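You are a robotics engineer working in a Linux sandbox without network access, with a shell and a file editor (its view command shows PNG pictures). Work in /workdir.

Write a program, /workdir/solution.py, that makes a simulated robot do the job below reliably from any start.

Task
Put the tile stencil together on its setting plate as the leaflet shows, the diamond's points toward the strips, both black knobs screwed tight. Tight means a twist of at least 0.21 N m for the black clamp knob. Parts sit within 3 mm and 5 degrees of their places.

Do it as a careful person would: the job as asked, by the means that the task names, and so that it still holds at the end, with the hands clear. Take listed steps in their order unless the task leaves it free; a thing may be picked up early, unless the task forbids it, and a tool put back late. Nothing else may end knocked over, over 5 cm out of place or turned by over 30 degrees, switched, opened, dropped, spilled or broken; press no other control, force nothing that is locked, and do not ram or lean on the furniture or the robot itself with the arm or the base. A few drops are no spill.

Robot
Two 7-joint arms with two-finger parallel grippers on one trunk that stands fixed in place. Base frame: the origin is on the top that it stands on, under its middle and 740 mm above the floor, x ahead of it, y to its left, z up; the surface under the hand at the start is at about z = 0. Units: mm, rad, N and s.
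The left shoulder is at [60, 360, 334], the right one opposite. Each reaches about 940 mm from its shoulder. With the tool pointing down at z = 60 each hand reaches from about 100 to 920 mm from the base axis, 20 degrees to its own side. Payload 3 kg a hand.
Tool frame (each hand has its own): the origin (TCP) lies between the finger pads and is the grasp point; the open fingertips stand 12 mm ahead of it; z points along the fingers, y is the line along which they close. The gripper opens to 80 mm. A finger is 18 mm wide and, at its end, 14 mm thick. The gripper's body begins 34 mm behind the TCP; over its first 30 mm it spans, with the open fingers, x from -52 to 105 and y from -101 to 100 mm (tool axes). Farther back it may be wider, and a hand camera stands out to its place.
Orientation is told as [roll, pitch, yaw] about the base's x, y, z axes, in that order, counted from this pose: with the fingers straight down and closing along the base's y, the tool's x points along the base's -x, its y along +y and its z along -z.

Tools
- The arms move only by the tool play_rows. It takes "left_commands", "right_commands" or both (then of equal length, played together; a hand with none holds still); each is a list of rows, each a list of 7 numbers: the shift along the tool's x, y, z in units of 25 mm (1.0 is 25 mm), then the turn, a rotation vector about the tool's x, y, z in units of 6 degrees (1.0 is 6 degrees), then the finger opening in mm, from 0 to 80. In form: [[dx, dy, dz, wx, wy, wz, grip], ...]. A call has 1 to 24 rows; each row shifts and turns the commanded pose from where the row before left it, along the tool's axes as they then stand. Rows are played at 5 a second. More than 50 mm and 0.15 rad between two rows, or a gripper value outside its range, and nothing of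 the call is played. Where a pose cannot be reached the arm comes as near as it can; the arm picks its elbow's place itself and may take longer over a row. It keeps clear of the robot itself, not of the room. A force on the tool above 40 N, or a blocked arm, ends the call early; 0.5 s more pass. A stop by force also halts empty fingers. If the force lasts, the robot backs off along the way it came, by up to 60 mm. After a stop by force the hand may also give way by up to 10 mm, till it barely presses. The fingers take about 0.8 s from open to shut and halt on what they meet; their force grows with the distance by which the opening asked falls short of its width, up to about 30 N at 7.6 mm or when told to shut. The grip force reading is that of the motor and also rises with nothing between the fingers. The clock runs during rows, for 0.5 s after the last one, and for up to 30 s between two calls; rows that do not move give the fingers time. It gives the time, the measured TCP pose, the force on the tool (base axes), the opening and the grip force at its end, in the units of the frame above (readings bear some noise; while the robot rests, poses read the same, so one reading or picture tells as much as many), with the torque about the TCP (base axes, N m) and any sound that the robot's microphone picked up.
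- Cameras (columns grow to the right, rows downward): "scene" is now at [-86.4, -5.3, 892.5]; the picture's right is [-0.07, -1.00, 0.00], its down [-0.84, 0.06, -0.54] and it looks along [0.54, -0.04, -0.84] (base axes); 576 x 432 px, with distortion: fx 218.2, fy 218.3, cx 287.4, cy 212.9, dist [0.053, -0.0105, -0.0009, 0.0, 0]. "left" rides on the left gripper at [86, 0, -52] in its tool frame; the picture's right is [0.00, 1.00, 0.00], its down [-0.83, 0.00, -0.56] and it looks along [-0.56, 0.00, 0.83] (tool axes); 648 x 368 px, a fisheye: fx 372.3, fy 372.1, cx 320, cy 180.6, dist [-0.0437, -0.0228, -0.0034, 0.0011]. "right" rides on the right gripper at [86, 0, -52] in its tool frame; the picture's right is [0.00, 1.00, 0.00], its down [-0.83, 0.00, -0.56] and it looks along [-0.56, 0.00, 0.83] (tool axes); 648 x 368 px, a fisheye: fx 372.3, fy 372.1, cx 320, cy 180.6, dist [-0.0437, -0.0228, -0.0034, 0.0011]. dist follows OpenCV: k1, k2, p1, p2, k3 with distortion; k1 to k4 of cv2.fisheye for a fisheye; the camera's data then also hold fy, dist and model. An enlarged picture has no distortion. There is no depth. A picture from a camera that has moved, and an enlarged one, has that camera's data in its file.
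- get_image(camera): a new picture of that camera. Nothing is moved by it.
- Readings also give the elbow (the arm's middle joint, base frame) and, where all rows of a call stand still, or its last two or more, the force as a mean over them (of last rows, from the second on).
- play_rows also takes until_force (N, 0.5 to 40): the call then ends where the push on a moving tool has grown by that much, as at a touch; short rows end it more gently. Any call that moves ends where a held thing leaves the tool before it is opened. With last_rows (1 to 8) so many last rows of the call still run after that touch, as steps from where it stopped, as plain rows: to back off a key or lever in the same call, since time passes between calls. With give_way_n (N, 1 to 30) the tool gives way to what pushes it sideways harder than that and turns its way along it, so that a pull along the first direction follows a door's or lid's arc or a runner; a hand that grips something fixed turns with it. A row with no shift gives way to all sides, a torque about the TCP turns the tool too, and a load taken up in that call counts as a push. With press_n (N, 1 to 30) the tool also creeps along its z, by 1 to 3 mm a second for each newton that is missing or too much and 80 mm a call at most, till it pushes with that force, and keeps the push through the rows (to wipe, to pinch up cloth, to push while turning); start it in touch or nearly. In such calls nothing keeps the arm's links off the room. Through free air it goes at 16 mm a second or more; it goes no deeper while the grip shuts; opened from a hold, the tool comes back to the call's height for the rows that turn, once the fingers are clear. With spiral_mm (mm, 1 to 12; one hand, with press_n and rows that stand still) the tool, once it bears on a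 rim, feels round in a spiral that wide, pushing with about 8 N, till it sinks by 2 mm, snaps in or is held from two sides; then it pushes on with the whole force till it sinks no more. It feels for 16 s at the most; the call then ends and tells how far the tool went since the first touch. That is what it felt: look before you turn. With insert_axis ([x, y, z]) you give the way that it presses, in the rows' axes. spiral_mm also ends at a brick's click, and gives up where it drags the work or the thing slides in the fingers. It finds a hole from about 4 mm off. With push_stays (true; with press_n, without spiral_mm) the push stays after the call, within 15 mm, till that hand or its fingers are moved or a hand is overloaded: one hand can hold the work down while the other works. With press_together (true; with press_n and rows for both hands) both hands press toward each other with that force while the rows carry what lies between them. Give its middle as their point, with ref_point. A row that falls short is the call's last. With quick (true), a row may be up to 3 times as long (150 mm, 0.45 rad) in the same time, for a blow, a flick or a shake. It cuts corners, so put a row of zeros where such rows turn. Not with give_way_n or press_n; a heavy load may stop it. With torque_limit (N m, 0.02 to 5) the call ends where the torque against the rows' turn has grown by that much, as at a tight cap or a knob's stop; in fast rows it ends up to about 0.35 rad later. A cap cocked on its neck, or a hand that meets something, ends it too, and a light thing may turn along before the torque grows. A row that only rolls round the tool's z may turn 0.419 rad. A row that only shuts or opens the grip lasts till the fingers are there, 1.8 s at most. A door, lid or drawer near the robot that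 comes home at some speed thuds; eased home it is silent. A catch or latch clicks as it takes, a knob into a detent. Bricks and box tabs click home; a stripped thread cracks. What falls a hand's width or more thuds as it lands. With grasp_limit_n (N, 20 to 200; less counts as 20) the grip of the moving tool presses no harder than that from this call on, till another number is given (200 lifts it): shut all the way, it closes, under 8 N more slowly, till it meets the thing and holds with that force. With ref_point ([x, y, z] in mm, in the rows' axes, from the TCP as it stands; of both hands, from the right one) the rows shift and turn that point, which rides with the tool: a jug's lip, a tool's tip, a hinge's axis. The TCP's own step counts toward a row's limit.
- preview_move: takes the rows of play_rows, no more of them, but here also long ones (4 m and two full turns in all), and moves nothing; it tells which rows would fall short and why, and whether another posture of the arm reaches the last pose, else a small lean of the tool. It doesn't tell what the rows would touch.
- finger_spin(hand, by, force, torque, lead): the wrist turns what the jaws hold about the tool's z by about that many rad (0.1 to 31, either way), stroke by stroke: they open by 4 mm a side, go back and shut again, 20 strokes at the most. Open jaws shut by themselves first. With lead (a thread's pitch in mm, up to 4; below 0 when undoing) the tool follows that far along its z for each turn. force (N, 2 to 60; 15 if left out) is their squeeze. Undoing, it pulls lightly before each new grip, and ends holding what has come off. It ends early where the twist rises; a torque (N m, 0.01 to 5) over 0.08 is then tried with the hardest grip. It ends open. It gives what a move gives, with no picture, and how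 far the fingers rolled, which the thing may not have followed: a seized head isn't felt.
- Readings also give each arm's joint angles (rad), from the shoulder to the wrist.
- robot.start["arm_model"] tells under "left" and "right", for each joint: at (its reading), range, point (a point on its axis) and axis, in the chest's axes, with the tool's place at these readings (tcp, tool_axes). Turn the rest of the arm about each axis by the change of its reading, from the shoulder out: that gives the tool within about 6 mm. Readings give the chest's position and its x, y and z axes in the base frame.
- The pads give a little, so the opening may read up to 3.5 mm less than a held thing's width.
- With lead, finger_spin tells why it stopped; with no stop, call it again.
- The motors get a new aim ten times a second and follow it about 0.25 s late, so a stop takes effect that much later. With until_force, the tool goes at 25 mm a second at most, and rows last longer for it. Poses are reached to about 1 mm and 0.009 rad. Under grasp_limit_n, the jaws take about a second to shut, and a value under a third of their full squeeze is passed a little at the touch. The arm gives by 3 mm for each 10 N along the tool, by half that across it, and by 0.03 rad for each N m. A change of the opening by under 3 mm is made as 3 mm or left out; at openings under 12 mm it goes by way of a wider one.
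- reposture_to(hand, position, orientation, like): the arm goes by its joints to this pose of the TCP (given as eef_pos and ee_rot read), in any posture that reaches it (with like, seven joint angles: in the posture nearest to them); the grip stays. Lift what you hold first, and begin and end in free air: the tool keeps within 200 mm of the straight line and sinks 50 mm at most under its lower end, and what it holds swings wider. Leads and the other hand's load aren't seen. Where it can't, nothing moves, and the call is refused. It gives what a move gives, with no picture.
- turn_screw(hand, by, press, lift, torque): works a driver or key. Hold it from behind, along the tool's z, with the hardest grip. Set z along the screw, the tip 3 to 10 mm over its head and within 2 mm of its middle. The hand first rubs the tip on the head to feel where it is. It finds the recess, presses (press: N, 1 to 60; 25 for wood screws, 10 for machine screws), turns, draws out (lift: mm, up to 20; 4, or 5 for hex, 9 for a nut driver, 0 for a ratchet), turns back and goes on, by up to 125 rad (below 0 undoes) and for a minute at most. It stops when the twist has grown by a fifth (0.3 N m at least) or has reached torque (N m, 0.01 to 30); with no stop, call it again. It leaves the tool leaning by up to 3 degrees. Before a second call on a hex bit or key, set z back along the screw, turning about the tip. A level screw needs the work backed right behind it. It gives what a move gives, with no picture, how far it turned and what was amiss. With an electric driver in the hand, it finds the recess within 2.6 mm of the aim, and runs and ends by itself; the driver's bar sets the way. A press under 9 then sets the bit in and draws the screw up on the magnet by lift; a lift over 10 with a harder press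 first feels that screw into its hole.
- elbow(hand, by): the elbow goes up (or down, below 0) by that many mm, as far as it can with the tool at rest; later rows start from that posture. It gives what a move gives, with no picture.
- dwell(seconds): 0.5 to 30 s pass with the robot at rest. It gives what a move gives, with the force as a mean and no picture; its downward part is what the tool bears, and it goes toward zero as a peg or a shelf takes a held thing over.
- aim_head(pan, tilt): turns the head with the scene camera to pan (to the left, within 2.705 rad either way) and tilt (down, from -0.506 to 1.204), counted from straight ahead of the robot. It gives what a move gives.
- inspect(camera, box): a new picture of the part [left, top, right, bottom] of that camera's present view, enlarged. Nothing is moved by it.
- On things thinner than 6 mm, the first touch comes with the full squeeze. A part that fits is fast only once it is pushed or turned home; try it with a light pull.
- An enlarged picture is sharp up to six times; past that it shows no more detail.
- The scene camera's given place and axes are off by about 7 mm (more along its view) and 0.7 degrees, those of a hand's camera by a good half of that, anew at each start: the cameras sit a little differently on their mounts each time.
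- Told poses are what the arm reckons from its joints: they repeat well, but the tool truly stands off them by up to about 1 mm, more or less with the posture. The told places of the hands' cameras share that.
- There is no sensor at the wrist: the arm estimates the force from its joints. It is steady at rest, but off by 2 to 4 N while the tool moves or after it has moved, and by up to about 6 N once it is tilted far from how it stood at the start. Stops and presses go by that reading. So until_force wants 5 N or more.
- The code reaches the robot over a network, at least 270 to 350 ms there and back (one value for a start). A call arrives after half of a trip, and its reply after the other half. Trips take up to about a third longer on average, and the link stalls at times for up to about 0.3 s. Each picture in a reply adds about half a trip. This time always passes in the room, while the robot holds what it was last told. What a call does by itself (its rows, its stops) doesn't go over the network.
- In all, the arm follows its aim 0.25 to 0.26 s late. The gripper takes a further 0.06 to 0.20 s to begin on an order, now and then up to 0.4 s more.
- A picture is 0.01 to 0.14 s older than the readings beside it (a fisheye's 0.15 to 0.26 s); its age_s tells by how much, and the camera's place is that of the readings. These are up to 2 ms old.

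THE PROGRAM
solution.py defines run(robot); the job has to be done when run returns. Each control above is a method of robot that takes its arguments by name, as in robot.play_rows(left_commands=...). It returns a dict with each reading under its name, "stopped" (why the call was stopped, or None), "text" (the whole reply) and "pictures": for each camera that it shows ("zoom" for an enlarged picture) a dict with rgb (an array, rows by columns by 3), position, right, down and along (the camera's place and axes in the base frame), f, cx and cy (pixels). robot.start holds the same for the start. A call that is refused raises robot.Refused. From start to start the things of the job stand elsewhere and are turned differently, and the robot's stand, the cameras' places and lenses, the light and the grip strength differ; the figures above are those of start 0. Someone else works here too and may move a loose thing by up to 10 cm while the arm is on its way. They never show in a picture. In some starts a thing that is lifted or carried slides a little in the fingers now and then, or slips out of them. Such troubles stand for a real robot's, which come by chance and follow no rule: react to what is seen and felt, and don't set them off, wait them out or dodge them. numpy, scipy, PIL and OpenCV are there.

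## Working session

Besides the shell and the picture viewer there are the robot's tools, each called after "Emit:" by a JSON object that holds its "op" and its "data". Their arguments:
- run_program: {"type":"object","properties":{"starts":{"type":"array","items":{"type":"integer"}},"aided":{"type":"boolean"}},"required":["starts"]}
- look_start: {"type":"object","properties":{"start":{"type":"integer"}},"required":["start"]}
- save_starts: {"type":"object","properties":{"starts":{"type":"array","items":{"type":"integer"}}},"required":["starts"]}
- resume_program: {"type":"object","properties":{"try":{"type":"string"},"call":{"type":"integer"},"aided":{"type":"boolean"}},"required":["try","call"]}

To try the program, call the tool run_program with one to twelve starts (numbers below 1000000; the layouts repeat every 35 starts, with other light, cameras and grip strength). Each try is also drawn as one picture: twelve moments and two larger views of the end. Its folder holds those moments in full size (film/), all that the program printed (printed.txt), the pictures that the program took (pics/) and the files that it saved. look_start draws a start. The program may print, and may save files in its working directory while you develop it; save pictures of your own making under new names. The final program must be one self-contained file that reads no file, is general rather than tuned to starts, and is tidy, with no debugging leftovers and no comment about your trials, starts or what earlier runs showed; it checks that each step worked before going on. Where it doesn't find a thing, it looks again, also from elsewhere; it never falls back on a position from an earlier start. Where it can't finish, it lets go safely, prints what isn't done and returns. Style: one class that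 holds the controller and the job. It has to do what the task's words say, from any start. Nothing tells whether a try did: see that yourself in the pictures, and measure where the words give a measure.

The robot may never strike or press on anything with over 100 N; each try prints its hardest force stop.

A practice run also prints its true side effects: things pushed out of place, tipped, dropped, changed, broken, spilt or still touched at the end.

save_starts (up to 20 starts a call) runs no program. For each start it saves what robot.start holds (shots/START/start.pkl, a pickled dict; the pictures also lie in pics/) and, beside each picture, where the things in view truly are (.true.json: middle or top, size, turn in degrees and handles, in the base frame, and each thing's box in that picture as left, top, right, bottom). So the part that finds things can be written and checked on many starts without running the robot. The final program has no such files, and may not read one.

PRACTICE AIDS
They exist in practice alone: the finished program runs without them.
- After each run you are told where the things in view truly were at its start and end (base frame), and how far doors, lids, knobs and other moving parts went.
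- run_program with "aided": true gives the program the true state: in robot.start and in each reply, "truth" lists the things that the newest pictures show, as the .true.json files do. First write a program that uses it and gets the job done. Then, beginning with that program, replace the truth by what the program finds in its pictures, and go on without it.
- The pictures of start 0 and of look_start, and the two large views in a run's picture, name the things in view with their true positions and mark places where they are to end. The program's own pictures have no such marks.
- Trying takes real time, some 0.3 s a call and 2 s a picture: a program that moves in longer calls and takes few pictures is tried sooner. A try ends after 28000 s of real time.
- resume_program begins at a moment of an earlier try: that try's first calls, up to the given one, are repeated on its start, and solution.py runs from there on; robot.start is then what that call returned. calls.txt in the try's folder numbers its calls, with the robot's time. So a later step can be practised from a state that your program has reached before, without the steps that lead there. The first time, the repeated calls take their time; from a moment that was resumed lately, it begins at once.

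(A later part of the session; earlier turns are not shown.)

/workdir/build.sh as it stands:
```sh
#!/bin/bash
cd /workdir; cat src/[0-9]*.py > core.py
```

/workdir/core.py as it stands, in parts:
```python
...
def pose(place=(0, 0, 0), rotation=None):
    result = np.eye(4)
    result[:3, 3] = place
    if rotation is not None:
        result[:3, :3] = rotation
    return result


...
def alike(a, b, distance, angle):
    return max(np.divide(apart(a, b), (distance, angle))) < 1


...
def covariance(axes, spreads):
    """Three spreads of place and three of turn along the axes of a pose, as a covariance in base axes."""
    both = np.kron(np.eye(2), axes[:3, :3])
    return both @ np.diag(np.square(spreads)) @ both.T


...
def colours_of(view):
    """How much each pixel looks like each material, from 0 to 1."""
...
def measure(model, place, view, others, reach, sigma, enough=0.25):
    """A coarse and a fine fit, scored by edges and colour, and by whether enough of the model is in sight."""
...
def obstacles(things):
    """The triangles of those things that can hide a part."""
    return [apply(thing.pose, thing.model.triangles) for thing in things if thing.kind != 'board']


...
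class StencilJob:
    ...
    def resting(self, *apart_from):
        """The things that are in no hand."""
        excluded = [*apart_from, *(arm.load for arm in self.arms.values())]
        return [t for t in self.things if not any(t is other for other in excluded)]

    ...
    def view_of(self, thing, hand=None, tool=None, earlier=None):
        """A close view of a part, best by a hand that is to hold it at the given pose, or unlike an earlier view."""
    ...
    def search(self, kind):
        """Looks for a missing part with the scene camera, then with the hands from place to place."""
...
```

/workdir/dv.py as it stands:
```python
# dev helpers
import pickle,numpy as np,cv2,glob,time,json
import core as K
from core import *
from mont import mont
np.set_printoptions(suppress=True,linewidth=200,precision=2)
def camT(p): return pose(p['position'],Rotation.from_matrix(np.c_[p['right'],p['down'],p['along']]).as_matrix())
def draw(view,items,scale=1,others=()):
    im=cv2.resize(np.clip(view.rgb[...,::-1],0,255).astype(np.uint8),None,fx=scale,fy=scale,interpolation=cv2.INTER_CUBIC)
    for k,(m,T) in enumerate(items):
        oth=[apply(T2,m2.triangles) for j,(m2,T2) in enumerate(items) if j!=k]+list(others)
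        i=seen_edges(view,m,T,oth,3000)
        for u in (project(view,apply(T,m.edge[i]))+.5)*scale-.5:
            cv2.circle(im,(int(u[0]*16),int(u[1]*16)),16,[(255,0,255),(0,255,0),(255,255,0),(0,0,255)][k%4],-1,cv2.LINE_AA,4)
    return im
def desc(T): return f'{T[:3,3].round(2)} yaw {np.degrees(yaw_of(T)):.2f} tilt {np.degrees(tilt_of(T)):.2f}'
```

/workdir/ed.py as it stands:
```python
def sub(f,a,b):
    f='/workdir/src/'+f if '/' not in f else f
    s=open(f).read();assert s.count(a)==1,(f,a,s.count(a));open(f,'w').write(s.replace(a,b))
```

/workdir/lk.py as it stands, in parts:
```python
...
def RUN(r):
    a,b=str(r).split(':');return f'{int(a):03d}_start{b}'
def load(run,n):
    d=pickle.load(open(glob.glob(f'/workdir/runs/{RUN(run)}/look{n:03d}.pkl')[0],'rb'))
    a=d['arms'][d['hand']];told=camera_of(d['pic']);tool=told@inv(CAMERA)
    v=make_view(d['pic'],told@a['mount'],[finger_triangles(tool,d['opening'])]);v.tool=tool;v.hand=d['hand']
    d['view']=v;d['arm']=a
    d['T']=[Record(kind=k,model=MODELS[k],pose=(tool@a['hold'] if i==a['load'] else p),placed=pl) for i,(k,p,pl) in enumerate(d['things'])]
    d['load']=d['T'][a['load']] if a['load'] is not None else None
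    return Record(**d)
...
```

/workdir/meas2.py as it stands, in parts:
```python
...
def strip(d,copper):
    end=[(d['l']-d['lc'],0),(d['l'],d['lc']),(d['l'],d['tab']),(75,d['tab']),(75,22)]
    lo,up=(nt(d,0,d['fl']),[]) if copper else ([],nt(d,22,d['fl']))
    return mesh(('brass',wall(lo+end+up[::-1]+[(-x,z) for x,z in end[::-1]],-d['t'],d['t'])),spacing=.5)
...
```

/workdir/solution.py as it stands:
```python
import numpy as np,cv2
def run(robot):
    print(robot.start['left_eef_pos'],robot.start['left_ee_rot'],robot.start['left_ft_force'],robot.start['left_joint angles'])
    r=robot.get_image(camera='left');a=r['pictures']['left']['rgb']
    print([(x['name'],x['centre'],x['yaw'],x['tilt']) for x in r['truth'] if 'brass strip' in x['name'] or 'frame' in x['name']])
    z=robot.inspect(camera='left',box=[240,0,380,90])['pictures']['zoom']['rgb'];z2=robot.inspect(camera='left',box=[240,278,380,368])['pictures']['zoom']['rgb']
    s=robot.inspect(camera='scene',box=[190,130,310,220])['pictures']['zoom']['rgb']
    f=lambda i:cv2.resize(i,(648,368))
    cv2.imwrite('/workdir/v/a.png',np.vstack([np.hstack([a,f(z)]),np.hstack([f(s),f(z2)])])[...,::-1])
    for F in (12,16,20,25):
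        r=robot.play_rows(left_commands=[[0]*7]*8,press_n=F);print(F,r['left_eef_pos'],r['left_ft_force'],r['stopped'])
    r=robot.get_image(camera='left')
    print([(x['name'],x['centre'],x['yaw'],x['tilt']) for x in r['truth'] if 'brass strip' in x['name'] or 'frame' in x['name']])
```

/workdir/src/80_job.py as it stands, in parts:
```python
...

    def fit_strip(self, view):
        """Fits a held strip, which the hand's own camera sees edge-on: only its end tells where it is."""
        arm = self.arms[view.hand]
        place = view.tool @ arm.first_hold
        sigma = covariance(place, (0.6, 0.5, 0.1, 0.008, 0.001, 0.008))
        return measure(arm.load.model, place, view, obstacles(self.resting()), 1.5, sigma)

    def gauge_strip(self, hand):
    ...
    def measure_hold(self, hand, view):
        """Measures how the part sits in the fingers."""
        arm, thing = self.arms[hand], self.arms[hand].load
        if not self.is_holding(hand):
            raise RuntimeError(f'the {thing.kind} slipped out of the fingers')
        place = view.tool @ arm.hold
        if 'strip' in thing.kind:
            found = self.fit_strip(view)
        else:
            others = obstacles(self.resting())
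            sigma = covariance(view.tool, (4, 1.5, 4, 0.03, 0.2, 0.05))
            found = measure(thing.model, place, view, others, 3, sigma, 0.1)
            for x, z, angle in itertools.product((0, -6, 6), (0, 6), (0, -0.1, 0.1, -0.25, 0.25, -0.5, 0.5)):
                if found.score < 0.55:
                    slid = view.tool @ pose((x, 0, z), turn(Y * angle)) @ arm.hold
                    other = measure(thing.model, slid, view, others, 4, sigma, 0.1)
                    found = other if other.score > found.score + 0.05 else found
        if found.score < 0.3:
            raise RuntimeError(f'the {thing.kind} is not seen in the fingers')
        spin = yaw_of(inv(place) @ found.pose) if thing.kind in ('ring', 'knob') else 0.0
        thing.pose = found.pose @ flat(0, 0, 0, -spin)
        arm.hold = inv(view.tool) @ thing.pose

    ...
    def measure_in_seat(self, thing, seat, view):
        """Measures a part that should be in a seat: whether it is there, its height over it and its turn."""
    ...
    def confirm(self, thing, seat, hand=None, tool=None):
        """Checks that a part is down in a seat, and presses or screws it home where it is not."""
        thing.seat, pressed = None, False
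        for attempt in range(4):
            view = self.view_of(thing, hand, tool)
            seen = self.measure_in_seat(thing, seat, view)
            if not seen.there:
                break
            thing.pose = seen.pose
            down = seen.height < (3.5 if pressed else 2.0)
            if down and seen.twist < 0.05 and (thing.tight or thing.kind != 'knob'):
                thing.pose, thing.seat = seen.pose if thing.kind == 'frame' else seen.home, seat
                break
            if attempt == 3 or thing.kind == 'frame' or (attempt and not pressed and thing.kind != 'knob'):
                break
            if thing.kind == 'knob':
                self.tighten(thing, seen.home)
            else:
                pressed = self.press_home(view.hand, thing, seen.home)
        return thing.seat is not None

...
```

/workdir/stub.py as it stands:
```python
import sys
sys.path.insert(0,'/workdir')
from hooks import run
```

View /workdir/v/a.png

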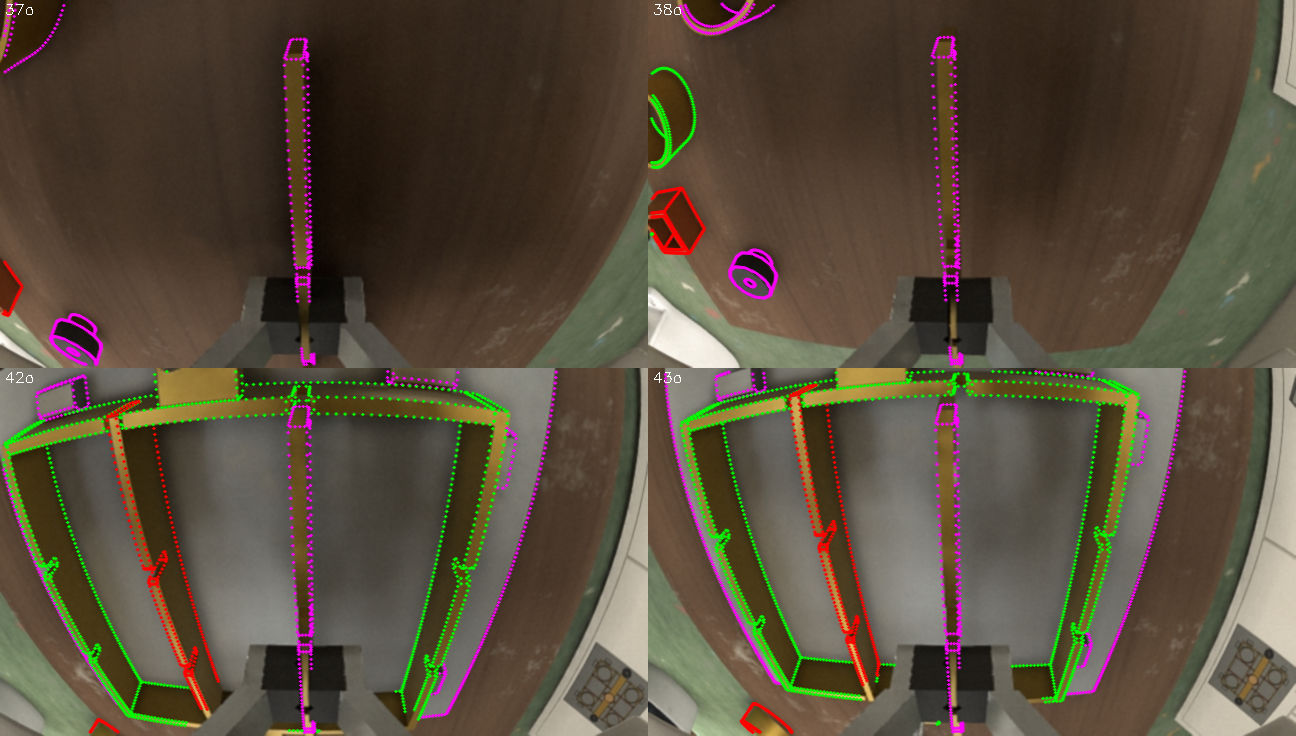

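```bash
cd /workdir; grep -n "measure_in_seat\|RAISED" runs/023_start77/log.txt runs/023_start74/log.txt | grep -v "there True" | cut -c1-260
```

```text
runs/023_start77/log.txt:550: 678.3      measure_in_seat handle(331.0,60.6,40.6 y-79.4 t0.1) [(0.0,0.0,22.0 y0.0 t0.0),(0.0,0.0,22.0 y180.0 t0.0)] view86 -> there False h-0.5 tw0.0 scores 0.57 0.23 0.23 0.23 0.24 0.23 0.21 0.07 0.06 0.08 0.06 0.06 sh0.89 
runs/023_start77/log.txt:552: 678.3 install RAISED RuntimeError('the handle did not go home')
runs/023_start77/log.txt:620: 924.5      measure_in_seat knob(315.1,147.1,44.7 y-109.3 t0.2) [24..(88.0,0.0,26.0 y-15.0 t0.0)] view95 -> there False h-0.0 tw0.0 scores 0.61 0.30 0.30 0.30 0.08 0.07 sh0.73 
runs/023_start77/log.txt:622: 924.5 install RAISED RuntimeError('the knob did not go home')
runs/023_start77/log.txt:681:1182.2      measure_in_seat knob(347.4,-25.2,44.7 y55.9 t0.1) [24..(-88.0,0.0,26.0 y-15.0 t0.0)] view103 -> there False h0.1 tw0.0 scores 0.62 0.33 0.33 0.33 0.09 0.09 sh0.72 
runs/023_start77/log.txt:683:1182.2 install RAISED RuntimeError('the knob did not go home')
runs/023_start74/log.txt:406: 524.4      measure_in_seat ring(402.5,102.8,33.3 y70.2 t0.3) [24..(-48.2,-48.2,0.0 y-15.0 t0.0)] view70 -> there False h-1.4 tw0.0 scores 0.51 0.33 0.34 0.33 0.32 0.21 sh0.99 
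runs/023_start74/log.txt:408: 524.4 install RAISED RuntimeError('the ring did not go home')
```

```bash
cd /workdir; cat > t25.py <<'E'
from lk import *
ims=[]
for run,n in (('23:77',86),('23:77',95),('23:74',70)):
    d=load(run,n);c=colours_of(d.view)
    ims.append(np.hstack([d.pic['rgb'][...,::-1],(np.dstack([c['black'],c['brass'],c['copper']])*255).astype(np.uint8)]))
cv2.imwrite('v/a.png',np.vstack(ims))
E
python3 t25.py
```

```text
(no output)
```

View /workdir/v/a.png

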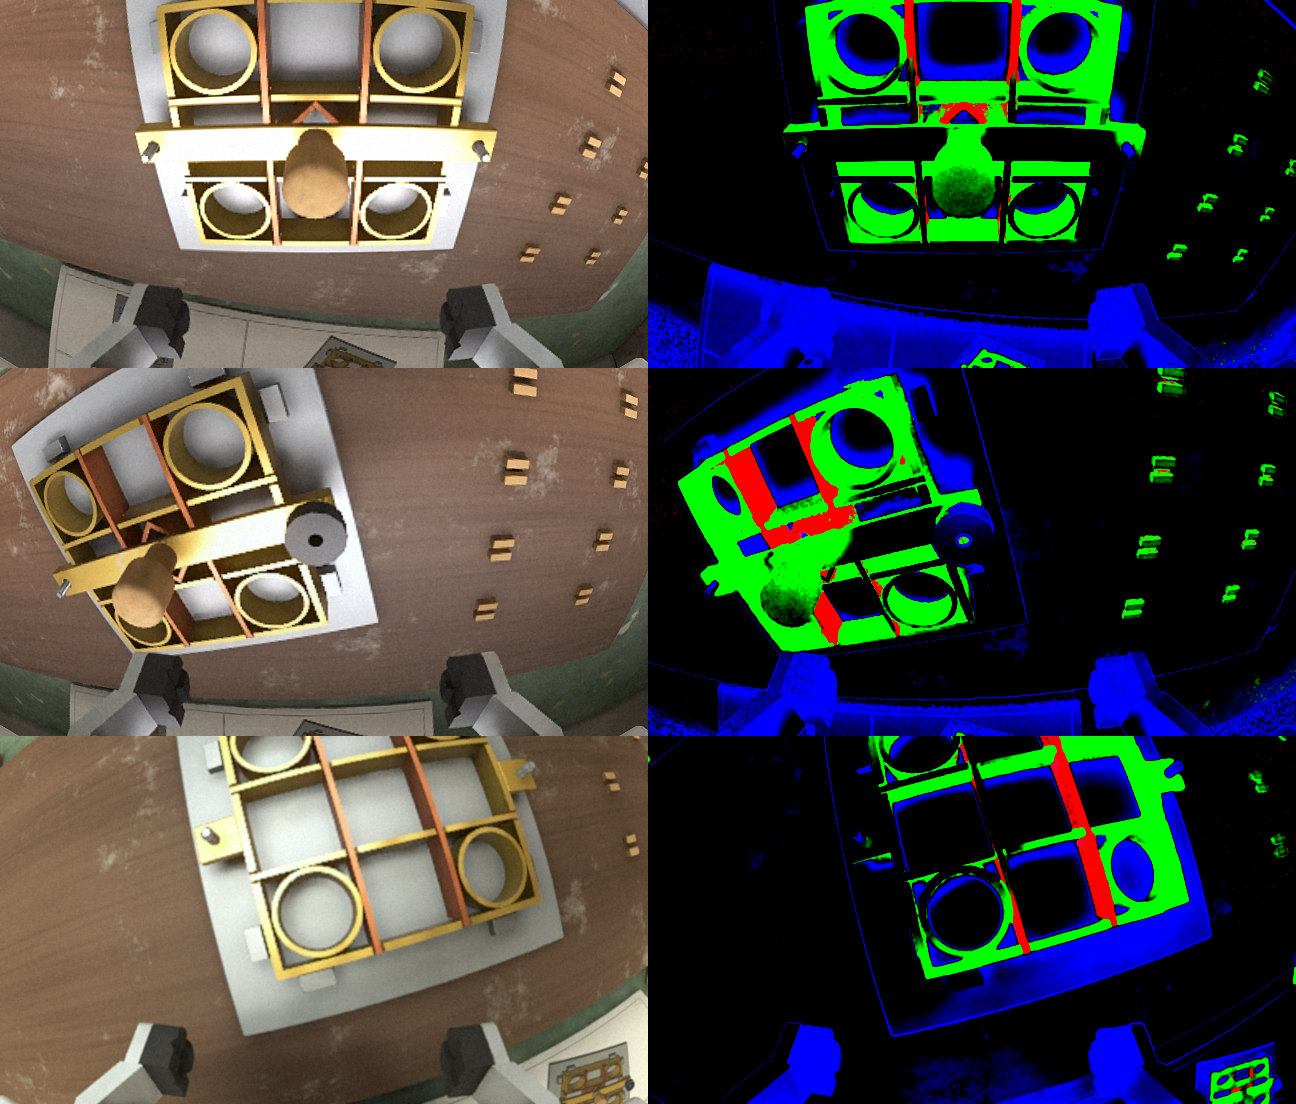

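```bash
cd /workdir; cat > t26.py <<'E'
import glob,re,collections,numpy as np
S=collections.defaultdict(list)
for f in sorted(glob.glob('runs/0[12]*/log.txt')):
    kind=None
    for l in open(f):
        m=re.search(r' install (frame|brass strip|copper strip|ring|diamond|handle|knob) ',l)
        if m: kind=m[1]
        m=re.search(r'measure_hold \w+ view(\d+) -> .* met ([\d.]+) col ([\d.]+) sh ([\d.]+)',l)
        if m: S[kind].append((float(m[2])*min(1,1.25*float(m[3])),m[2],m[3],m[4],f[5:16],m[1]))
for k,v in S.items():
    v.sort();print(k,len(v),np.quantile([x[0] for x in v],[.02,.1,.5]).round(2))
    for x in v[:6]: print('   ',round(x[0],2),*x[1:])
E
python3 t26.py; grep -h "RAISED" runs/0[12]*/log.txt | grep " install " | sed 's/.*RAISED //' | sed 's/Setback/RuntimeError/' | cut -c1-90 | sort | uniq -c | sort -rn | head -30
```

```text
frame 224 [0.55 0.59 0.67]
    0.01 0.11 0.05 0.47 012_start4/ 13
    0.02 0.18 0.07 0.33 012_start4/ 14
    0.12 0.36 0.27 0.10 012_start4/ 15
    0.55 0.55 0.96 0.30 019_start71 19
    0.55 0.55 0.96 0.37 015_start52 13
    0.55 0.55 0.96 0.39 015_start52 22
brass strip 376 [0.35 0.49 0.67]
    0.12 0.17 0.58 0.56 012_start4/ 25
    0.31 0.34 0.72 0.55 016_start36 39
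    0.31 0.34 0.73 0.55 016_start36 41
    0.32 0.32 0.84 0.55 016_start36 37
    0.33 0.34 0.78 0.55 016_start36 48
    0.33 0.38 0.70 0.55 016_start36 40
copper strip 412 [0.34 0.5  0.69]
    0.05 0.22 0.18 0.44 012_start4/ 49
    0.22 0.37 0.47 0.49 012_start4/ 50
    0.24 0.52 0.37 0.37 012_start4/ 47
    0.26 0.39 0.53 0.32 012_start4/ 48
    0.31 0.31 0.92 0.30 013_start0/ 45
    0.31 0.31 0.92 0.30 013_start0/ 46
ring 462 [0.57 0.62 0.71]
    0.54 0.54 0.98 0.95 015_start52 86
    0.55 0.55 0.88 0.96 015_start40 90
    0.55 0.55 0.98 0.98 015_start40 85
    0.55 0.55 0.99 0.79 023_start76 98
    0.55 0.55 0.99 0.95 015_start52 85
    0.56 0.56 0.95 0.98 017_start42 59
diamond 127 [0.54 0.58 0.72]
    0.52 0.52 1.00 0.97 019_start71 98
    0.53 0.64 0.66 0.99 015_start48 96
    0.53 0.53 0.99 0.97 019_start71 100
    0.54 0.54 0.98 0.95 015_start52 104
    0.54 0.54 0.99 0.95 015_start52 105
    0.54 0.54 0.99 0.97 019_start71 101
handle 132 [0.55 0.6  0.65]
    0.5 0.78 0.51 0.92 023_start77 84
    0.55 0.78 0.56 0.92 023_start77 85
    0.55 0.55 0.88 0.91 017_start43 93
    0.55 0.55 0.91 0.91 017_start43 90
    0.57 0.57 0.92 0.88 020_start72 101
    0.57 0.57 0.92 0.93 023_start75 83
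knob 343 [0.56 0.59 0.68]
    0.38 0.38 0.91 0.78 017_start45 82
    0.51 0.51 0.99 0.54 022_start54 338
    0.51 0.51 0.99 0.55 022_start54 308
    0.54 0.54 0.99 0.67 020_start70 134
    0.55 0.55 0.97 0.68 013_start3/ 95
    0.55 0.55 0.98 0.58 022_start54 278
     68 RuntimeError('the left arm did not get through: the held thing left the tool')
     46 RuntimeError('the right arm did not get through: the held thing left the tool')
     23 RuntimeError('found no way to take the copper strip')
     22 RuntimeError('found no way to take the brass strip')
     19 RuntimeError('the knob would not go in')
     19 RuntimeError('found no way to look at the knob')
     11 RuntimeError('the brass strip is not where it was')
     11 RuntimeError('no way to take a brass strip')
      8 RuntimeError('no way to take a diamond')
      7 RuntimeError('the copper strip would not go in')
      5 RuntimeError('the right arm did not get through: None')
      5 RuntimeError('the copper strip has slid in the fingers')
      5 RuntimeError('found no steady grasp of the brass strip')
      4 RuntimeError('the frame would not go in')
      4 RuntimeError('the fingers missed the ring')
      3 RuntimeError('the right arm did not get through: stopped in row 7 (right hand): the held t
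      3 RuntimeError('the left arm did not get through: stopped in row 7 (left hand): the held thi
      3 RuntimeError('the fingers missed the copper strip')
      3 RuntimeError('the fingers missed the brass strip')
      3 RuntimeError('the brass strip would not go in')
      2 RuntimeError('the ring did not go home')
      2 RuntimeError('the right arm did not get through: stopped in row 6 (right hand): the held t
      2 RuntimeError('the right arm did not get through: stopped in row 4 (right hand): the held t
      2 RuntimeError('the left arm did not get through: stopped in row 8 (left hand): the held thi
      2 RuntimeError('the left arm did not get through: stopped in row 4 (left hand): the held thi
      2 RuntimeError('the left arm did not get through: stopped in row 10 (left hand): the held th
      2 RuntimeError('the left arm did not get through: None')
      2 RuntimeError('the knob did not go home')
      2 RuntimeError('the handle is not where it was')
      2 RuntimeError('the frame is not seen in the fingers')
```

```bash
cd /workdir; cat > e1.py <<'E'
from ed import sub
sub('80_job.py','''    def fit_strip(self, view):
        """Fits a held strip, which the hand's own camera sees edge-on: only its end tells where it is."""
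        arm = self.arms[view.hand]
        place = view.tool @ arm.first_hold
        sigma = covariance(place, (0.6, 0.5, 0.1, 0.008, 0.001, 0.008))
        return measure(arm.load.model, place, view, obstacles(self.resting()), 1.5, sigma)
''','''    def fit_strip(self, view, sinks=(0,)):
        """Fits a held strip. The hand's own camera sees it edge-on, so its height can only be tried step by step."""
        arm, others, fits = self.arms[view.hand], obstacles(self.resting()), {}
        for sink in sinks:
            place = view.tool @ arm.first_hold @ pose(-Z * sink)
            sigma = covariance(place, (0.6, 0.5, 0.1, 0.008, 0.001, 0.008))
            fits[sink] = measure(arm.load.model, place, view, others, 1.5, sigma)
        sink = max(sinks, key=lambda sink: fits[sink].met + 0.08 * (sink == 0))
        arm.first_hold = arm.first_hold @ pose(-Z * sink)
        return fits[sink]
''')
sub('80_job.py','''            found = self.fit_strip(view)
''','''            found = self.fit_strip(view, range(-6, 13, 3))
''')
sub('80_job.py','''            seen = self.measure_in_seat(thing, seat, view)
            if not seen.there:
                break
''','''            seen = self.measure_in_seat(thing, seat, view)
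            if not seen.there:   # glare may hide it from one side
                view = self.view_of(thing, hand, earlier=view)
                seen = self.measure_in_seat(thing, seat, view)
            if not seen.there:
                break
''')
E
python3 e1.py; ./build.sh; cat > t24.py <<'E'
from lk import *
import sys
def probe(run,n):
    d=load(run,n)
    if d.load is None or 'strip' not in d.load.kind: return
    first=d.arm.get('first_hold')
    if first is None: return
    others=obstacles(t for t in d.T if t is not d.load);out={}
    if not alike(first,d.arm['hold'],3,.1): return
    for z in range(-6,13,3):
        place=d.view.tool@first@pose(-Z*z)
        sigma = covariance(place, (0.6, 0.5, 0.1, 0.008, 0.001, 0.008))
        out[z]=measure(d.load.model,place,d.view,others,1.5,sigma).met
    z=max(out,key=lambda z:out[z]+.05*(z==0))
    if z: print(run,n,d.load.kind[:3],z,*[f'{x:.2f}' for x in out.values()],flush=True)
    return 1
for run in sys.argv[1:]:
    print(run,sum(probe(run,n) or 0 for n in range(15,len(glob.glob(f'runs/{RUN(run)}/look*.pkl'))+1)))
E
export OMP_NUM_THREADS=1 OPENBLAS_NUM_THREADS=1; R=$(ls -d runs/01[579]* runs/02[03]* | sed 's/runs\/0\([0-9]*\)_start/\1:/'); echo $R; (timeout 550 python3 t24.py $(echo $R | tr ' ' '\n' | awk 'NR%2') > a.txt 2>&1 &  timeout 550 python3 t24.py $(echo $R | tr ' ' '\n' | awk 'NR%2==0') > b.txt 2>&1; wait); cat a.txt b.txt
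```

```text
15:35 15:38 15:40 15:44 15:48 15:52 15:58 15:59 17:41 17:42 17:43 17:45 17:46 17:47 17:49 17:50 19:51 19:53 19:54 19:55 19:56 19:57 19:70 19:71 20:53 20:54 20:56 20:70 20:72 20:73 23:74 23:75 23:76 23:77
15:35 12
15:40 19
15:48 25
15:58 0
17:41 35 bra -6 0.77 0.69 0.44 0.37 0.33 0.30 0.26
17:41 36 bra -6 0.77 0.69 0.58 0.36 0.33 0.30 0.28
17:41 37 bra -6 0.75 0.70 0.59 0.42 0.54 0.47 0.43
17:41 16
17:43 14
17:46 3
17:49 17
19:51 29 bra -6 0.51 0.49 0.44 0.38 0.32 0.31 0.29
19:51 21
19:54 30
19:56 0
19:70 18
20:53 13
20:56 37 bra -3 0.56 0.60 0.53 0.45 0.36 0.34 0.31
20:56 38 bra -3 0.47 0.55 0.49 0.41 0.33 0.31 0.28
20:56 39 bra -3 0.46 0.55 0.48 0.39 0.33 0.31 0.29
20:56 43 cop -6 0.56 0.54 0.50 0.42 0.32 0.31 0.29
20:56 13
20:72 18
23:74 15
23:76 38 bra 9 0.44 0.48 0.40 0.48 0.49 0.62 0.56
23:76 39 bra 9 0.55 0.60 0.53 0.54 0.59 0.64 0.56
23:76 40 bra 9 0.35 0.37 0.40 0.45 0.50 0.58 0.50
23:76 41 bra 9 0.35 0.37 0.41 0.47 0.51 0.56 0.48
23:76 42 bra 9 0.36 0.40 0.42 0.48 0.51 0.56 0.48
23:76 44 bra 9 0.38 0.42 0.47 0.51 0.54 0.57 0.51
23:76 47 bra 6 0.38 0.51 0.49 0.52 0.54 0.53 0.51
23:76 49 bra 6 0.39 0.43 0.49 0.53 0.57 0.53 0.51
23:76 50 bra 6 0.39 0.43 0.48 0.53 0.56 0.52 0.50
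23:76 38
15:38 19
15:44 15
15:52 54 bra -6 0.65 0.61 0.53 0.43 0.40 0.38 0.36
15:52 64 cop -3 0.55 0.55 0.49 0.42 0.37 0.39 0.34
15:52 17
15:59 12
17:42 18
17:45 13
17:47 21
17:50 64 cop -3 0.87 0.91 0.81 0.74 0.62 0.52 0.71
17:50 74 cop -3 0.77 0.79 0.73 0.64 0.52 0.44 0.41
17:50 75 cop -3 0.78 0.79 0.71 0.61 0.63 0.61 0.60
17:50 104 cop -3 0.52 0.59 0.52 0.51 0.37 0.33 0.33
17:50 77
19:53 0
19:55 19
19:57 20
19:71 15
20:54 14
20:70 21
20:73 27 bra -3 0.62 0.64 0.59 0.53 0.40 0.37 0.34
20:73 28 bra -3 0.54 0.58 0.53 0.45 0.34 0.30 0.27
20:73 29 bra -3 0.54 0.58 0.52 0.45 0.34 0.31 0.27
20:73 30 bra -3 0.54 0.58 0.53 0.45 0.36 0.31 0.28
20:73 42 bra -6 0.56 0.55 0.49 0.39 0.34 0.26 0.27
20:73 17
23:75 33 bra -3 0.68 0.74 0.62 0.50 0.35 0.31 0.33
23:75 21
23:77 20
```

```bash
cd /workdir; show(){ awk "/view$2 call/,/view$3 call/" runs/$1/log.txt | grep -v "measure_base\|look \(left\|right\)\|travel" | cut -c1-190; echo; }; show 017_start41 33 38; show 020_start73 25 31; show 020_start56 35 40
```

```text
 337.6      measure_in_seat brass strip(376.4,159.3,23.5 y83.6 t4.8) [(0.0,24.0,0.0 y0.0 t0.0),(0.0,24.0,0.0 y180.0 t0.0)] view33 -> there True h8.3 tw0.0 scores 0.73 0.58 0.58 0.58 0.58 0.6
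 337.6   = confirm  -> False  [2.1s]
 337.6   approach brass strip(377.2,160.4,22.9 y82.7 t3.4) [(0.0,24.0,0.0 y0.0 t0.0),(0.0,24.0,0.0 y180.0 t0.0)]
 342.2   = approach  -> plan[left brass strip(377.2,160.4,22.9 y82.7 t3.4) tool(377.6,163.0,44.6 y82.7 t176.6) grasp(4.0,-0.0,21.5 y-0.0 t180.0)]  
 342.2   take plan[left brass strip(377.2,160.4,22.9 y82.7 t3.4) tool(377.6,163.0,44.6 y82.7 t176.6) grasp(4.0,-0.0,21.5 y-0.0 t180.0)]
 345.8      feel left (377.6,163.0,44.6 y82.7 t176.6) -> 0.90 at(377.6,163.0,44.6 y82.7 t176.6) F[-1.9, 0.3, 0.0] 
 347.6      set_grip left 0.00 -> 2.60  
 347.6      gauge_strip left -> None hold(-3.6,-0.1,21.5 y-0.0 t179.5) n1 met 0.43 col 0.95 sh 0.59 
 351.4      measure_hold left view35 -> None hold(-3.7,-0.0,21.5 y0.0 t179.4) world(376.6,158.6,91.2 y82.7 t3.5) n1 met 0.44 col 0.97 sh 0.60 
 351.4   insert left [(0.0,24.0,0.0 y0.0 t0.0),(0.0,24.0,0.0 y180.0 t0.0)]
 353.7     line_up left (0.0,24.0,0.0 y180.0 t0.0)
 353.7        measure_hold left view36 -> None hold(-3.7,0.1,21.5 y0.0 t179.6) world(377.3,159.0,60.6 y82.2 t0.2) n1 met 0.58 col 0.97 sh 0.60 
 356.1        measure_hold left view37 -> None hold(-4.0,-0.0,21.5 y0.0 t179.6) world(378.0,158.8,43.3 y82.1 t0.2) n1 met 0.59 col 0.96 sh 0.60 
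 356.1     = line_up  -> True  
 359.0      feel left (378.2,163.1,40.3 y82.4 t179.4) -> 1.03 at(378.2,163.1,40.3 y82.4 t179.4) F[-1.3, 0.5, -1.1] 
 359.0   = insert  -> True  
 360.6    set_grip left 15.60 -> 15.60  
 362.4   confirm brass strip(377.9,159.1,18.8 y82.3 t0.0) [(0.0,24.0,0.0 y0.0 t0.0),(0.0,24.0,0.0 y180.0 t0.0)] left (378.2,163.1,40.3 y82.4 t179.4)

 224.9      gauge_strip right -> None hold(-4.3,-0.2,22.1 y0.2 t179.2) n1 met 0.64 col 1.00 sh 0.59 
 227.8      measure_hold right view26 -> None hold(-4.3,-0.3,22.1 y0.2 t179.2) world(413.3,-199.2,61.3 y-90.0 t0.7) n1 met 0.58 col 0.97 sh 0.59 
 227.8   insert right [(0.0,24.0,0.0 y0.0 t0.0),(0.0,24.0,0.0 y180.0 t0.0)]
 231.8     line_up right (0.0,24.0,0.0 y0.0 t0.0)
 231.8        measure_hold right view27 -> None hold(-4.3,-0.2,22.1 y0.1 t179.1) world(377.2,99.7,59.8 y-89.8 t0.1) n1 met 0.59 col 0.81 sh 0.59 
 234.1        measure_hold right view28 -> None hold(-4.3,-0.3,22.1 y0.2 t179.1) world(377.4,99.9,43.3 y-89.9 t0.1) n1 met 0.53 col 0.82 sh 0.59 
 236.5        measure_hold right view29 -> None hold(-4.3,-0.3,22.1 y0.2 t179.1) world(377.3,99.6,43.6 y-89.9 t0.1) n1 met 0.52 col 0.82 sh 0.59 
 238.8        measure_hold right view30 -> None hold(-4.3,-0.3,22.1 y0.2 t179.1) world(376.0,99.5,43.5 y-89.9 t0.1) n1 met 0.53 col 0.80 sh 0.61 

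 284.4      gauge_strip right -> None hold(-3.2,0.1,22.1 y180.0 t179.7) n1 met 0.65 col 1.00 sh 0.56 
 287.3      measure_hold right view36 -> None hold(-3.2,0.0,22.1 y-180.0 t179.6) world(415.2,-248.5,61.5 y89.9 t0.3) n1 met 0.55 col 0.97 sh 0.56 
 287.3   insert right [(0.0,-24.0,0.0 y0.0 t0.0),(0.0,-24.0,0.0 y180.0 t0.0)]
 291.2     line_up right (0.0,-24.0,0.0 y0.0 t0.0)
 291.2        measure_hold right view37 -> None hold(-3.2,0.1,22.1 y180.0 t179.7) world(376.8,49.6,59.7 y89.9 t0.3) n1 met 0.53 col 0.83 sh 0.56 
 293.6        measure_hold right view38 -> None hold(-3.2,0.0,22.1 y-179.9 t179.7) world(377.6,49.9,43.1 y89.8 t0.2) n1 met 0.49 col 0.83 sh 0.56 
 295.9        measure_hold right view39 -> None hold(-3.2,0.0,22.1 y-179.9 t179.7) world(376.4,50.7,43.9 y89.8 t0.5) n1 met 0.48 col 0.81 sh 0.56 
 295.9     = line_up  -> True  
 298.6      feel right (376.8,47.0,41.1 y-90.0 t179.7) -> 0.40 at(376.8,47.0,41.1 y-90.0 t179.7) F[0.5, 0.8, 1.6] 
 298.6   = insert  -> True  
 300.2    set_grip right 15.70 -> 15.60  
 302.1   confirm brass strip(376.8,50.3,19.0 y89.9 t0.0) [(0.0,-24.0,0.0 y0.0 t0.0),(0.0,-24.0,0.0 y180.0 t0.0)] right (376.8,47.0,41.1 y-90.0 t179.7)
```

```bash
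cd /workdir; python3 - <<'E'
from ed import sub
sub('80_job.py','range(-6, 13, 3)','(0, 3, 6, 9, 12)')
sub('80_job.py','"""Fits a held strip. The hand\'s own camera sees it edge-on, so its height can only be tried step by step."""','"""Fits a held strip. The hand\'s camera sees it edge-on, so how far it has sunk is tried step by step."""')
E
./build.sh; echo '{}' > prov.json; cp stub.py solution.py
```

```text
(no output)
```

Emit:
{"op": "run_program", "data": {"starts": [76,78,79,80,81,82]}}

```text
start 76: the program ran to its end; ended at 1106 s after 457 calls; force stops 0; side effects: none; picture: runs/030_start76/film.png
truly, at the start (base frame, mm): setting plate middle [355.0, 162.0, 19.0], turned 83.0 degrees; stencil frame middle [412.0, -172.0, 31.0], turned 177.0 degrees; brass strip middle [248.0, 415.0, 23.0], turned -90.0 degrees; copper strip middle [303.0, 415.0, 23.0], turned -90.0 degrees; brass strip middle [413.0, 415.0, 23.0], turned -90.0 degrees; copper strip middle [358.0, 415.0, 23.0], turned -90.0 degrees; brass ring middle [303.0, -20.0, 23.0], turned -90.0 degrees; brass ring middle [178.0, -7.0, 19.0], turned 90.0 degrees; brass ring middle [145.0, -105.0, 11.0], turned -84.0 degrees; brass ring middle [236.0, -75.0, 23.0], turned 23.0 degrees; copper diamond middle [211.0, -143.0, 23.0], turned -81.0 degrees; stencil handle middle [545.0, 427.0, 34.0], turned -177.0 degrees; black clamp knob middle [132.0, -168.0, 10.0], turned 117.0 degrees; black clamp knob middle [266.0, -177.0, 22.0], turned 119.0 degrees; stencil leaflet middle [638.0, 150.0, 133.0], turned -88.0 degrees; stencil ware board middle [353.0, 150.0, 10.0], turned -90.0 degrees
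truly, at the end (base frame, mm): setting plate middle [353.0, 163.0, 19.0], turned 82.0 degrees; stencil frame middle [353.0, 163.0, 37.0], turned -98.0 degrees; brass strip middle [377.0, 160.0, 29.0], turned 82.0 degrees; copper strip middle [350.0, 139.0, 29.0], turned 172.0 degrees; brass strip middle [329.0, 166.0, 29.0], turned -98.0 degrees; copper strip middle [356.0, 186.0, 29.0], turned -8.0 degrees; brass ring middle [312.0, 217.0, 29.0], turned -86.0 degrees; brass ring middle [394.0, 109.0, 29.0], turned -113.0 degrees; brass ring middle [299.0, 121.0, 29.0], turned 57.0 degrees; brass ring middle [408.0, 204.0, 29.0], turned 59.0 degrees; copper diamond middle [352.0, 163.0, 29.0], turned -55.0 degrees; stencil handle middle [353.0, 163.0, 65.0], turned -98.0 degrees; black clamp knob middle [341.0, 76.0, 53.0], turned 177.0 degrees; black clamp knob middle [366.0, 250.0, 53.0], turned 82.0 degrees

start 78: the program ran to its end; ended at 1089 s after 457 calls; force stops 1, the hardest at 40 N; side effects: none; picture: runs/030_start78/film.png
truly, at the start (base frame, mm): setting plate middle [353.0, 150.0, 19.0], turned -90.0 degrees; stencil frame middle [493.0, -158.0, 31.0], turned -173.0 degrees; brass strip middle [248.0, 415.0, 23.0], turned -90.0 degrees; copper strip middle [303.0, 415.0, 23.0], turned -90.0 degrees; brass strip middle [413.0, 415.0, 23.0], turned -90.0 degrees; copper strip middle [358.0, 415.0, 23.0], turned -90.0 degrees; brass ring middle [132.0, -4.0, 11.0], turned -102.0 degrees; brass ring middle [303.0, -92.0, 23.0], turned -90.0 degrees; brass ring middle [284.0, -25.0, 23.0], turned 146.0 degrees; brass ring middle [178.0, -69.0, 19.0], turned -6.0 degrees; copper diamond middle [241.0, -163.0,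 23.0], turned -168.0 degrees; stencil handle middle [480.0, 491.0, 37.0], turned 81.0 degrees; black clamp knob middle [171.0, -218.0, 10.0], turned 33.0 degrees; black clamp knob middle [266.0, -250.0, 22.0], turned -128.0 degrees; stencil leaflet middle [639.0, 162.0, 133.0], turned -88.0 degrees; stencil ware board middle [353.0, 150.0, 10.0], turned -90.0 degrees
truly, at the end (base frame, mm): setting plate middle [353.0, 150.0, 19.0], turned -90.0 degrees; stencil frame middle [353.0, 150.0, 37.0], turned -90.0 degrees; brass strip middle [377.0, 150.0, 29.0], turned 90.0 degrees; copper strip middle [353.0, 126.0, 29.0], turned 180.0 degrees; brass strip middle [329.0, 150.0, 29.0], turned -90.0 degrees; copper strip middle [353.0, 174.0, 29.0], turned 0.0 degrees; brass ring middle [401.0, 102.0, 29.0], turned 90.0 degrees; brass ring middle [305.0, 102.0, 29.0], turned -79.0 degrees; brass ring middle [401.0, 199.0, 29.0], turned 161.0 degrees; brass ring middle [304.0, 199.0, 29.0], turned 16.0 degrees; copper diamond middle [352.0, 151.0, 29.0], turned 135.0 degrees; stencil handle middle [353.0, 151.0, 65.0], turned -91.0 degrees; black clamp knob middle [352.0, 62.0, 53.0], turned 180.0 degrees; black clamp knob middle [354.0, 238.0, 53.0], turned 23.0 degrees
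Setback: the right arm did not get through: stopped in row 6 (right hand): the held thing left the tool; the commanded pose is now the measured one

start 79: the program ran to its end; ended at 1269 s after 559 calls; force stops 0; side effects: none; picture: runs/030_start79/film.png
truly, at the start (base frame, mm): setting plate middle [406.0, 183.0, 19.0], turned 97.0 degrees; stencil frame middle [464.0, -194.0, 31.0], turned 98.0 degrees; brass strip middle [248.0, 415.0, 23.0], turned -90.0 degrees; copper strip middle [303.0, 415.0, 23.0], turned -90.0 degrees; brass strip middle [413.0, 415.0, 23.0], turned -90.0 degrees; copper strip middle [358.0, 415.0, 23.0], turned -90.0 degrees; brass ring middle [282.0, 22.0, 23.0], turned -72.0 degrees; brass ring middle [150.0, -112.0, 11.0], turned 108.0 degrees; brass ring middle [138.0, 16.0, 11.0], turned 89.0 degrees; brass ring middle [283.0, -86.0, 23.0], turned -26.0 degrees; copper diamond middle [309.0, -231.0, 23.0], turned 27.0 degrees; stencil handle middle [531.0, 465.0, 35.0], turned -56.0 degrees; black clamp knob middle [160.0, -174.0, 10.0], turned -55.0 degrees; black clamp knob middle [162.0, -273.0, 10.0], turned 28.0 degrees; stencil leaflet middle [639.0, 146.0, 133.0], turned -90.0 degrees; stencil ware board middle [353.0, 150.0, 10.0], turned -90.0 degrees
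truly, at the end (base frame, mm): setting plate middle [406.0, 183.0, 19.0], turned 97.0 degrees; stencil frame middle [406.0, 183.0, 37.0], turned 97.0 degrees; brass strip middle [382.0, 180.0, 29.0], turned 97.0 degrees; copper strip middle [403.0, 207.0, 29.0], turned -173.0 degrees; brass strip middle [430.0, 186.0, 29.0], turned 97.0 degrees; copper strip middle [409.0, 159.0, 29.0], turned 7.0 degrees; brass ring middle [364.0, 130.0, 29.0], turned -55.0 degrees; brass ring middle [352.0, 225.0, 29.0], turned 110.0 degrees; brass ring middle [447.0, 237.0, 29.0], turned 49.0 degrees; brass ring middle [459.0, 141.0, 29.0], turned -108.0 degrees; copper diamond middle [405.0, 183.0, 29.0], turned 52.0 degrees; stencil handle middle [406.0, 183.0, 65.0], turned -83.0 degrees; black clamp knob middle [416.0, 96.0, 53.0], turned 74.0 degrees; black clamp knob middle [395.0, 270.0, 53.0], turned -55.0 degrees
Setback: the left arm did not get through: stopped in row 5 (left hand): the held thing left the tool; the commanded pose is now the measured one
Setback: the brass strip slipped out of the fingers
Setback: the copper strip is not seen in the fingers

start 80: the program ran to its end; ended at 1049 s after 439 calls; force stops 0; side effects: none; picture: runs/030_start80/film.png
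truly, at the start (base frame, mm): setting plate middle [375.0, 128.0, 19.0], turned 105.0 degrees; stencil frame middle [428.0, -115.0, 31.0], turned -90.0 degrees; brass strip middle [248.0, 415.0, 23.0], turned -90.0 degrees; copper strip middle [303.0, 415.0, 23.0], turned -90.0 degrees; brass strip middle [413.0, 415.0, 23.0], turned -90.0 degrees; copper strip middle [358.0, 415.0, 23.0], turned -90.0 degrees; brass ring middle [217.0, -93.0, 23.0], turned -107.0 degrees; brass ring middle [303.0, -92.0, 23.0], turned -90.0 degrees; brass ring middle [210.0, 21.0, 23.0], turned 92.0 degrees; brass ring middle [146.0, -2.0, 11.0], turned 74.0 degrees; copper diamond middle [189.0, -221.0, 23.0], turned -39.0 degrees; stencil handle middle [485.0, 499.0, 37.0], turned -75.0 degrees; black clamp knob middle [254.0, -232.0, 22.0], turned -107.0 degrees; black clamp knob middle [200.0, -161.0, 22.0], turned -35.0 degrees; stencil leaflet middle [638.0, 80.0, 133.0], turned -90.0 degrees; stencil ware board middle [353.0, 150.0, 10.0], turned -90.0 degrees
truly, at the end (base frame, mm): setting plate middle [375.0, 128.0, 19.0], turned 105.0 degrees; stencil frame middle [374.0, 128.0, 37.0], turned -75.0 degrees; brass strip middle [398.0, 135.0, 29.0], turned 105.0 degrees; copper strip middle [381.0, 105.0, 29.0], turned -165.0 degrees; brass strip middle [351.0, 122.0, 29.0], turned -75.0 degrees; copper strip middle [368.0, 151.0, 29.0], turned 15.0 degrees; brass ring middle [409.0, 188.0, 29.0], turned -102.0 degrees; brass ring middle [315.0, 162.0, 29.0], turned -71.0 degrees; brass ring middle [341.0, 69.0, 29.0], turned 98.0 degrees; brass ring middle [434.0, 95.0, 29.0], turned 114.0 degrees; copper diamond middle [375.0, 128.0, 29.0], turned -120.0 degrees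; stencil handle middle [374.0, 128.0, 65.0], turned -75.0 degrees; black clamp knob middle [397.0, 43.0, 53.0], turned -138.0 degrees; black clamp knob middle [351.0, 213.0, 53.0], turned 167.0 degrees

start 81: the program ran to its end; ended at 1245 s after 553 calls; force stops 0; side effects: none; picture: runs/030_start81/film.png
truly, at the start (base frame, mm): setting plate middle [353.0, 150.0, 19.0], turned -90.0 degrees; stencil frame middle [467.0, -199.0, 31.0], turned -111.0 degrees; brass strip middle [248.0, 415.0, 23.0], turned -90.0 degrees; copper strip middle [303.0, 415.0, 23.0], turned -90.0 degrees; brass strip middle [413.0, 415.0, 23.0], turned -90.0 degrees; copper strip middle [358.0, 415.0, 23.0], turned -90.0 degrees; brass ring middle [303.0, -20.0, 23.0], turned -90.0 degrees; brass ring middle [305.0, -119.0, 23.0], turned 82.0 degrees; brass ring middle [166.0, 4.0, 17.0], turned 83.0 degrees; brass ring middle [230.0, -116.0, 23.0], turned -52.0 degrees; copper diamond middle [177.0, -204.0, 19.0], turned -154.0 degrees; stencil handle middle [478.0, 415.0, 37.0], turned -90.0 degrees; black clamp knob middle [266.0, -254.0, 22.0], turned -83.0 degrees; black clamp knob middle [156.0, -260.0, 10.0], turned 176.0 degrees; stencil leaflet middle [639.0, 164.0, 133.0], turned -92.0 degrees
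truly, at the end (base frame, mm): setting plate middle [353.0, 150.0, 19.0], turned -90.0 degrees; stencil frame middle [353.0, 150.0, 37.0], turned -91.0 degrees; brass strip middle [329.0, 150.0, 29.0], turned 90.0 degrees; copper strip middle [353.0, 174.0, 29.0], turned 180.0 degrees; brass strip middle [377.0, 150.0, 29.0], turned -90.0 degrees; copper strip middle [353.0, 126.0, 29.0], turned 0.0 degrees; brass ring middle [401.0, 102.0, 29.0], turned -146.0 degrees; brass ring middle [304.0, 102.0, 29.0], turned 84.0 degrees; brass ring middle [305.0, 199.0, 29.0], turned 38.0 degrees; brass ring middle [402.0, 199.0, 29.0], turned -105.0 degrees; copper diamond middle [353.0, 151.0, 29.0], turned -136.0 degrees; stencil handle middle [353.0, 151.0, 65.0], turned -91.0 degrees; black clamp knob middle [352.0, 62.0, 53.0], turned -108.0 degrees; black clamp knob middle [354.0, 238.0, 53.0], turned -4.0 degrees
Setback: the right arm did not get through: stopped in row 9 (right hand): the held thing left the tool; the commanded pose is now the measured one
Setback: the right arm did not get through: stopped in row 5 (right hand): the held thing left the tool; the commanded pose is now the measured one
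Setback: the right arm did not get through: stopped in row 3 (right hand): the held thing left the tool; the commanded pose is now the measured one
Setback: the fingers met something on the way to the diamond

start 82: the program ran to its end; ended at 1123 s after 475 calls; force stops 0; side effects: none; picture: runs/030_start82/film.png
truly, at the start (base frame, mm): setting plate middle [373.0, 121.0, 19.0], turned 141.0 degrees; stencil frame middle [368.0, -304.0, 31.0], turned 88.0 degrees; brass strip middle [248.0, 365.0, 23.0], turned -90.0 degrees; copper strip middle [303.0, 365.0, 23.0], turned -90.0 degrees; brass strip middle [413.0, 365.0, 23.0], turned -90.0 degrees; copper strip middle [358.0, 365.0, 23.0], turned -90.0 degrees; brass ring middle [151.0, -90.0, 11.0], turned -178.0 degrees; brass ring middle [303.0, -142.0, 23.0], turned -90.0 degrees; brass ring middle [254.0, -83.0, 23.0], turned -5.0 degrees; brass ring middle [231.0, -142.0, 23.0], turned -90.0 degrees; copper diamond middle [159.0, -194.0, 11.0], turned -133.0 degrees; stencil handle middle [538.0, 422.0, 34.0], turned 119.0 degrees; black clamp knob middle [194.0, -249.0, 22.0], turned 169.0 degrees; black clamp knob middle [203.0, -304.0, 22.0], turned -162.0 degrees; stencil leaflet middle [635.0, 100.0, 133.0], turned -90.0 degrees; stencil ware board middle [353.0, 100.0, 10.0], turned -90.0 degrees
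truly, at the end (base frame, mm): setting plate middle [373.0, 121.0, 19.0], turned 141.0 degrees; stencil frame middle [372.0, 121.0, 37.0], turned -129.0 degrees; brass strip middle [354.0, 136.0, 29.0], turned 51.0 degrees; copper strip middle [357.0, 102.0, 29.0], turned -39.0 degrees; brass strip middle [391.0, 106.0, 29.0], turned -129.0 degrees; copper strip middle [387.0, 140.0, 29.0], turned -39.0 degrees; brass ring middle [440.0, 128.0, 29.0], turned 24.0 degrees; brass ring middle [304.0, 114.0, 29.0], turned -45.0 degrees; brass ring middle [380.0, 53.0, 29.0], turned -107.0 degrees; brass ring middle [365.0, 189.0, 29.0], turned -131.0 degrees; copper diamond middle [373.0, 120.0, 29.0], turned -84.0 degrees; stencil handle middle [372.0, 121.0, 65.0], turned -129.0 degrees; black clamp knob middle [317.0, 52.0, 53.0], turned -75.0 degrees; black clamp knob middle [427.0, 189.0, 53.0], turned -14.0 degrees
```

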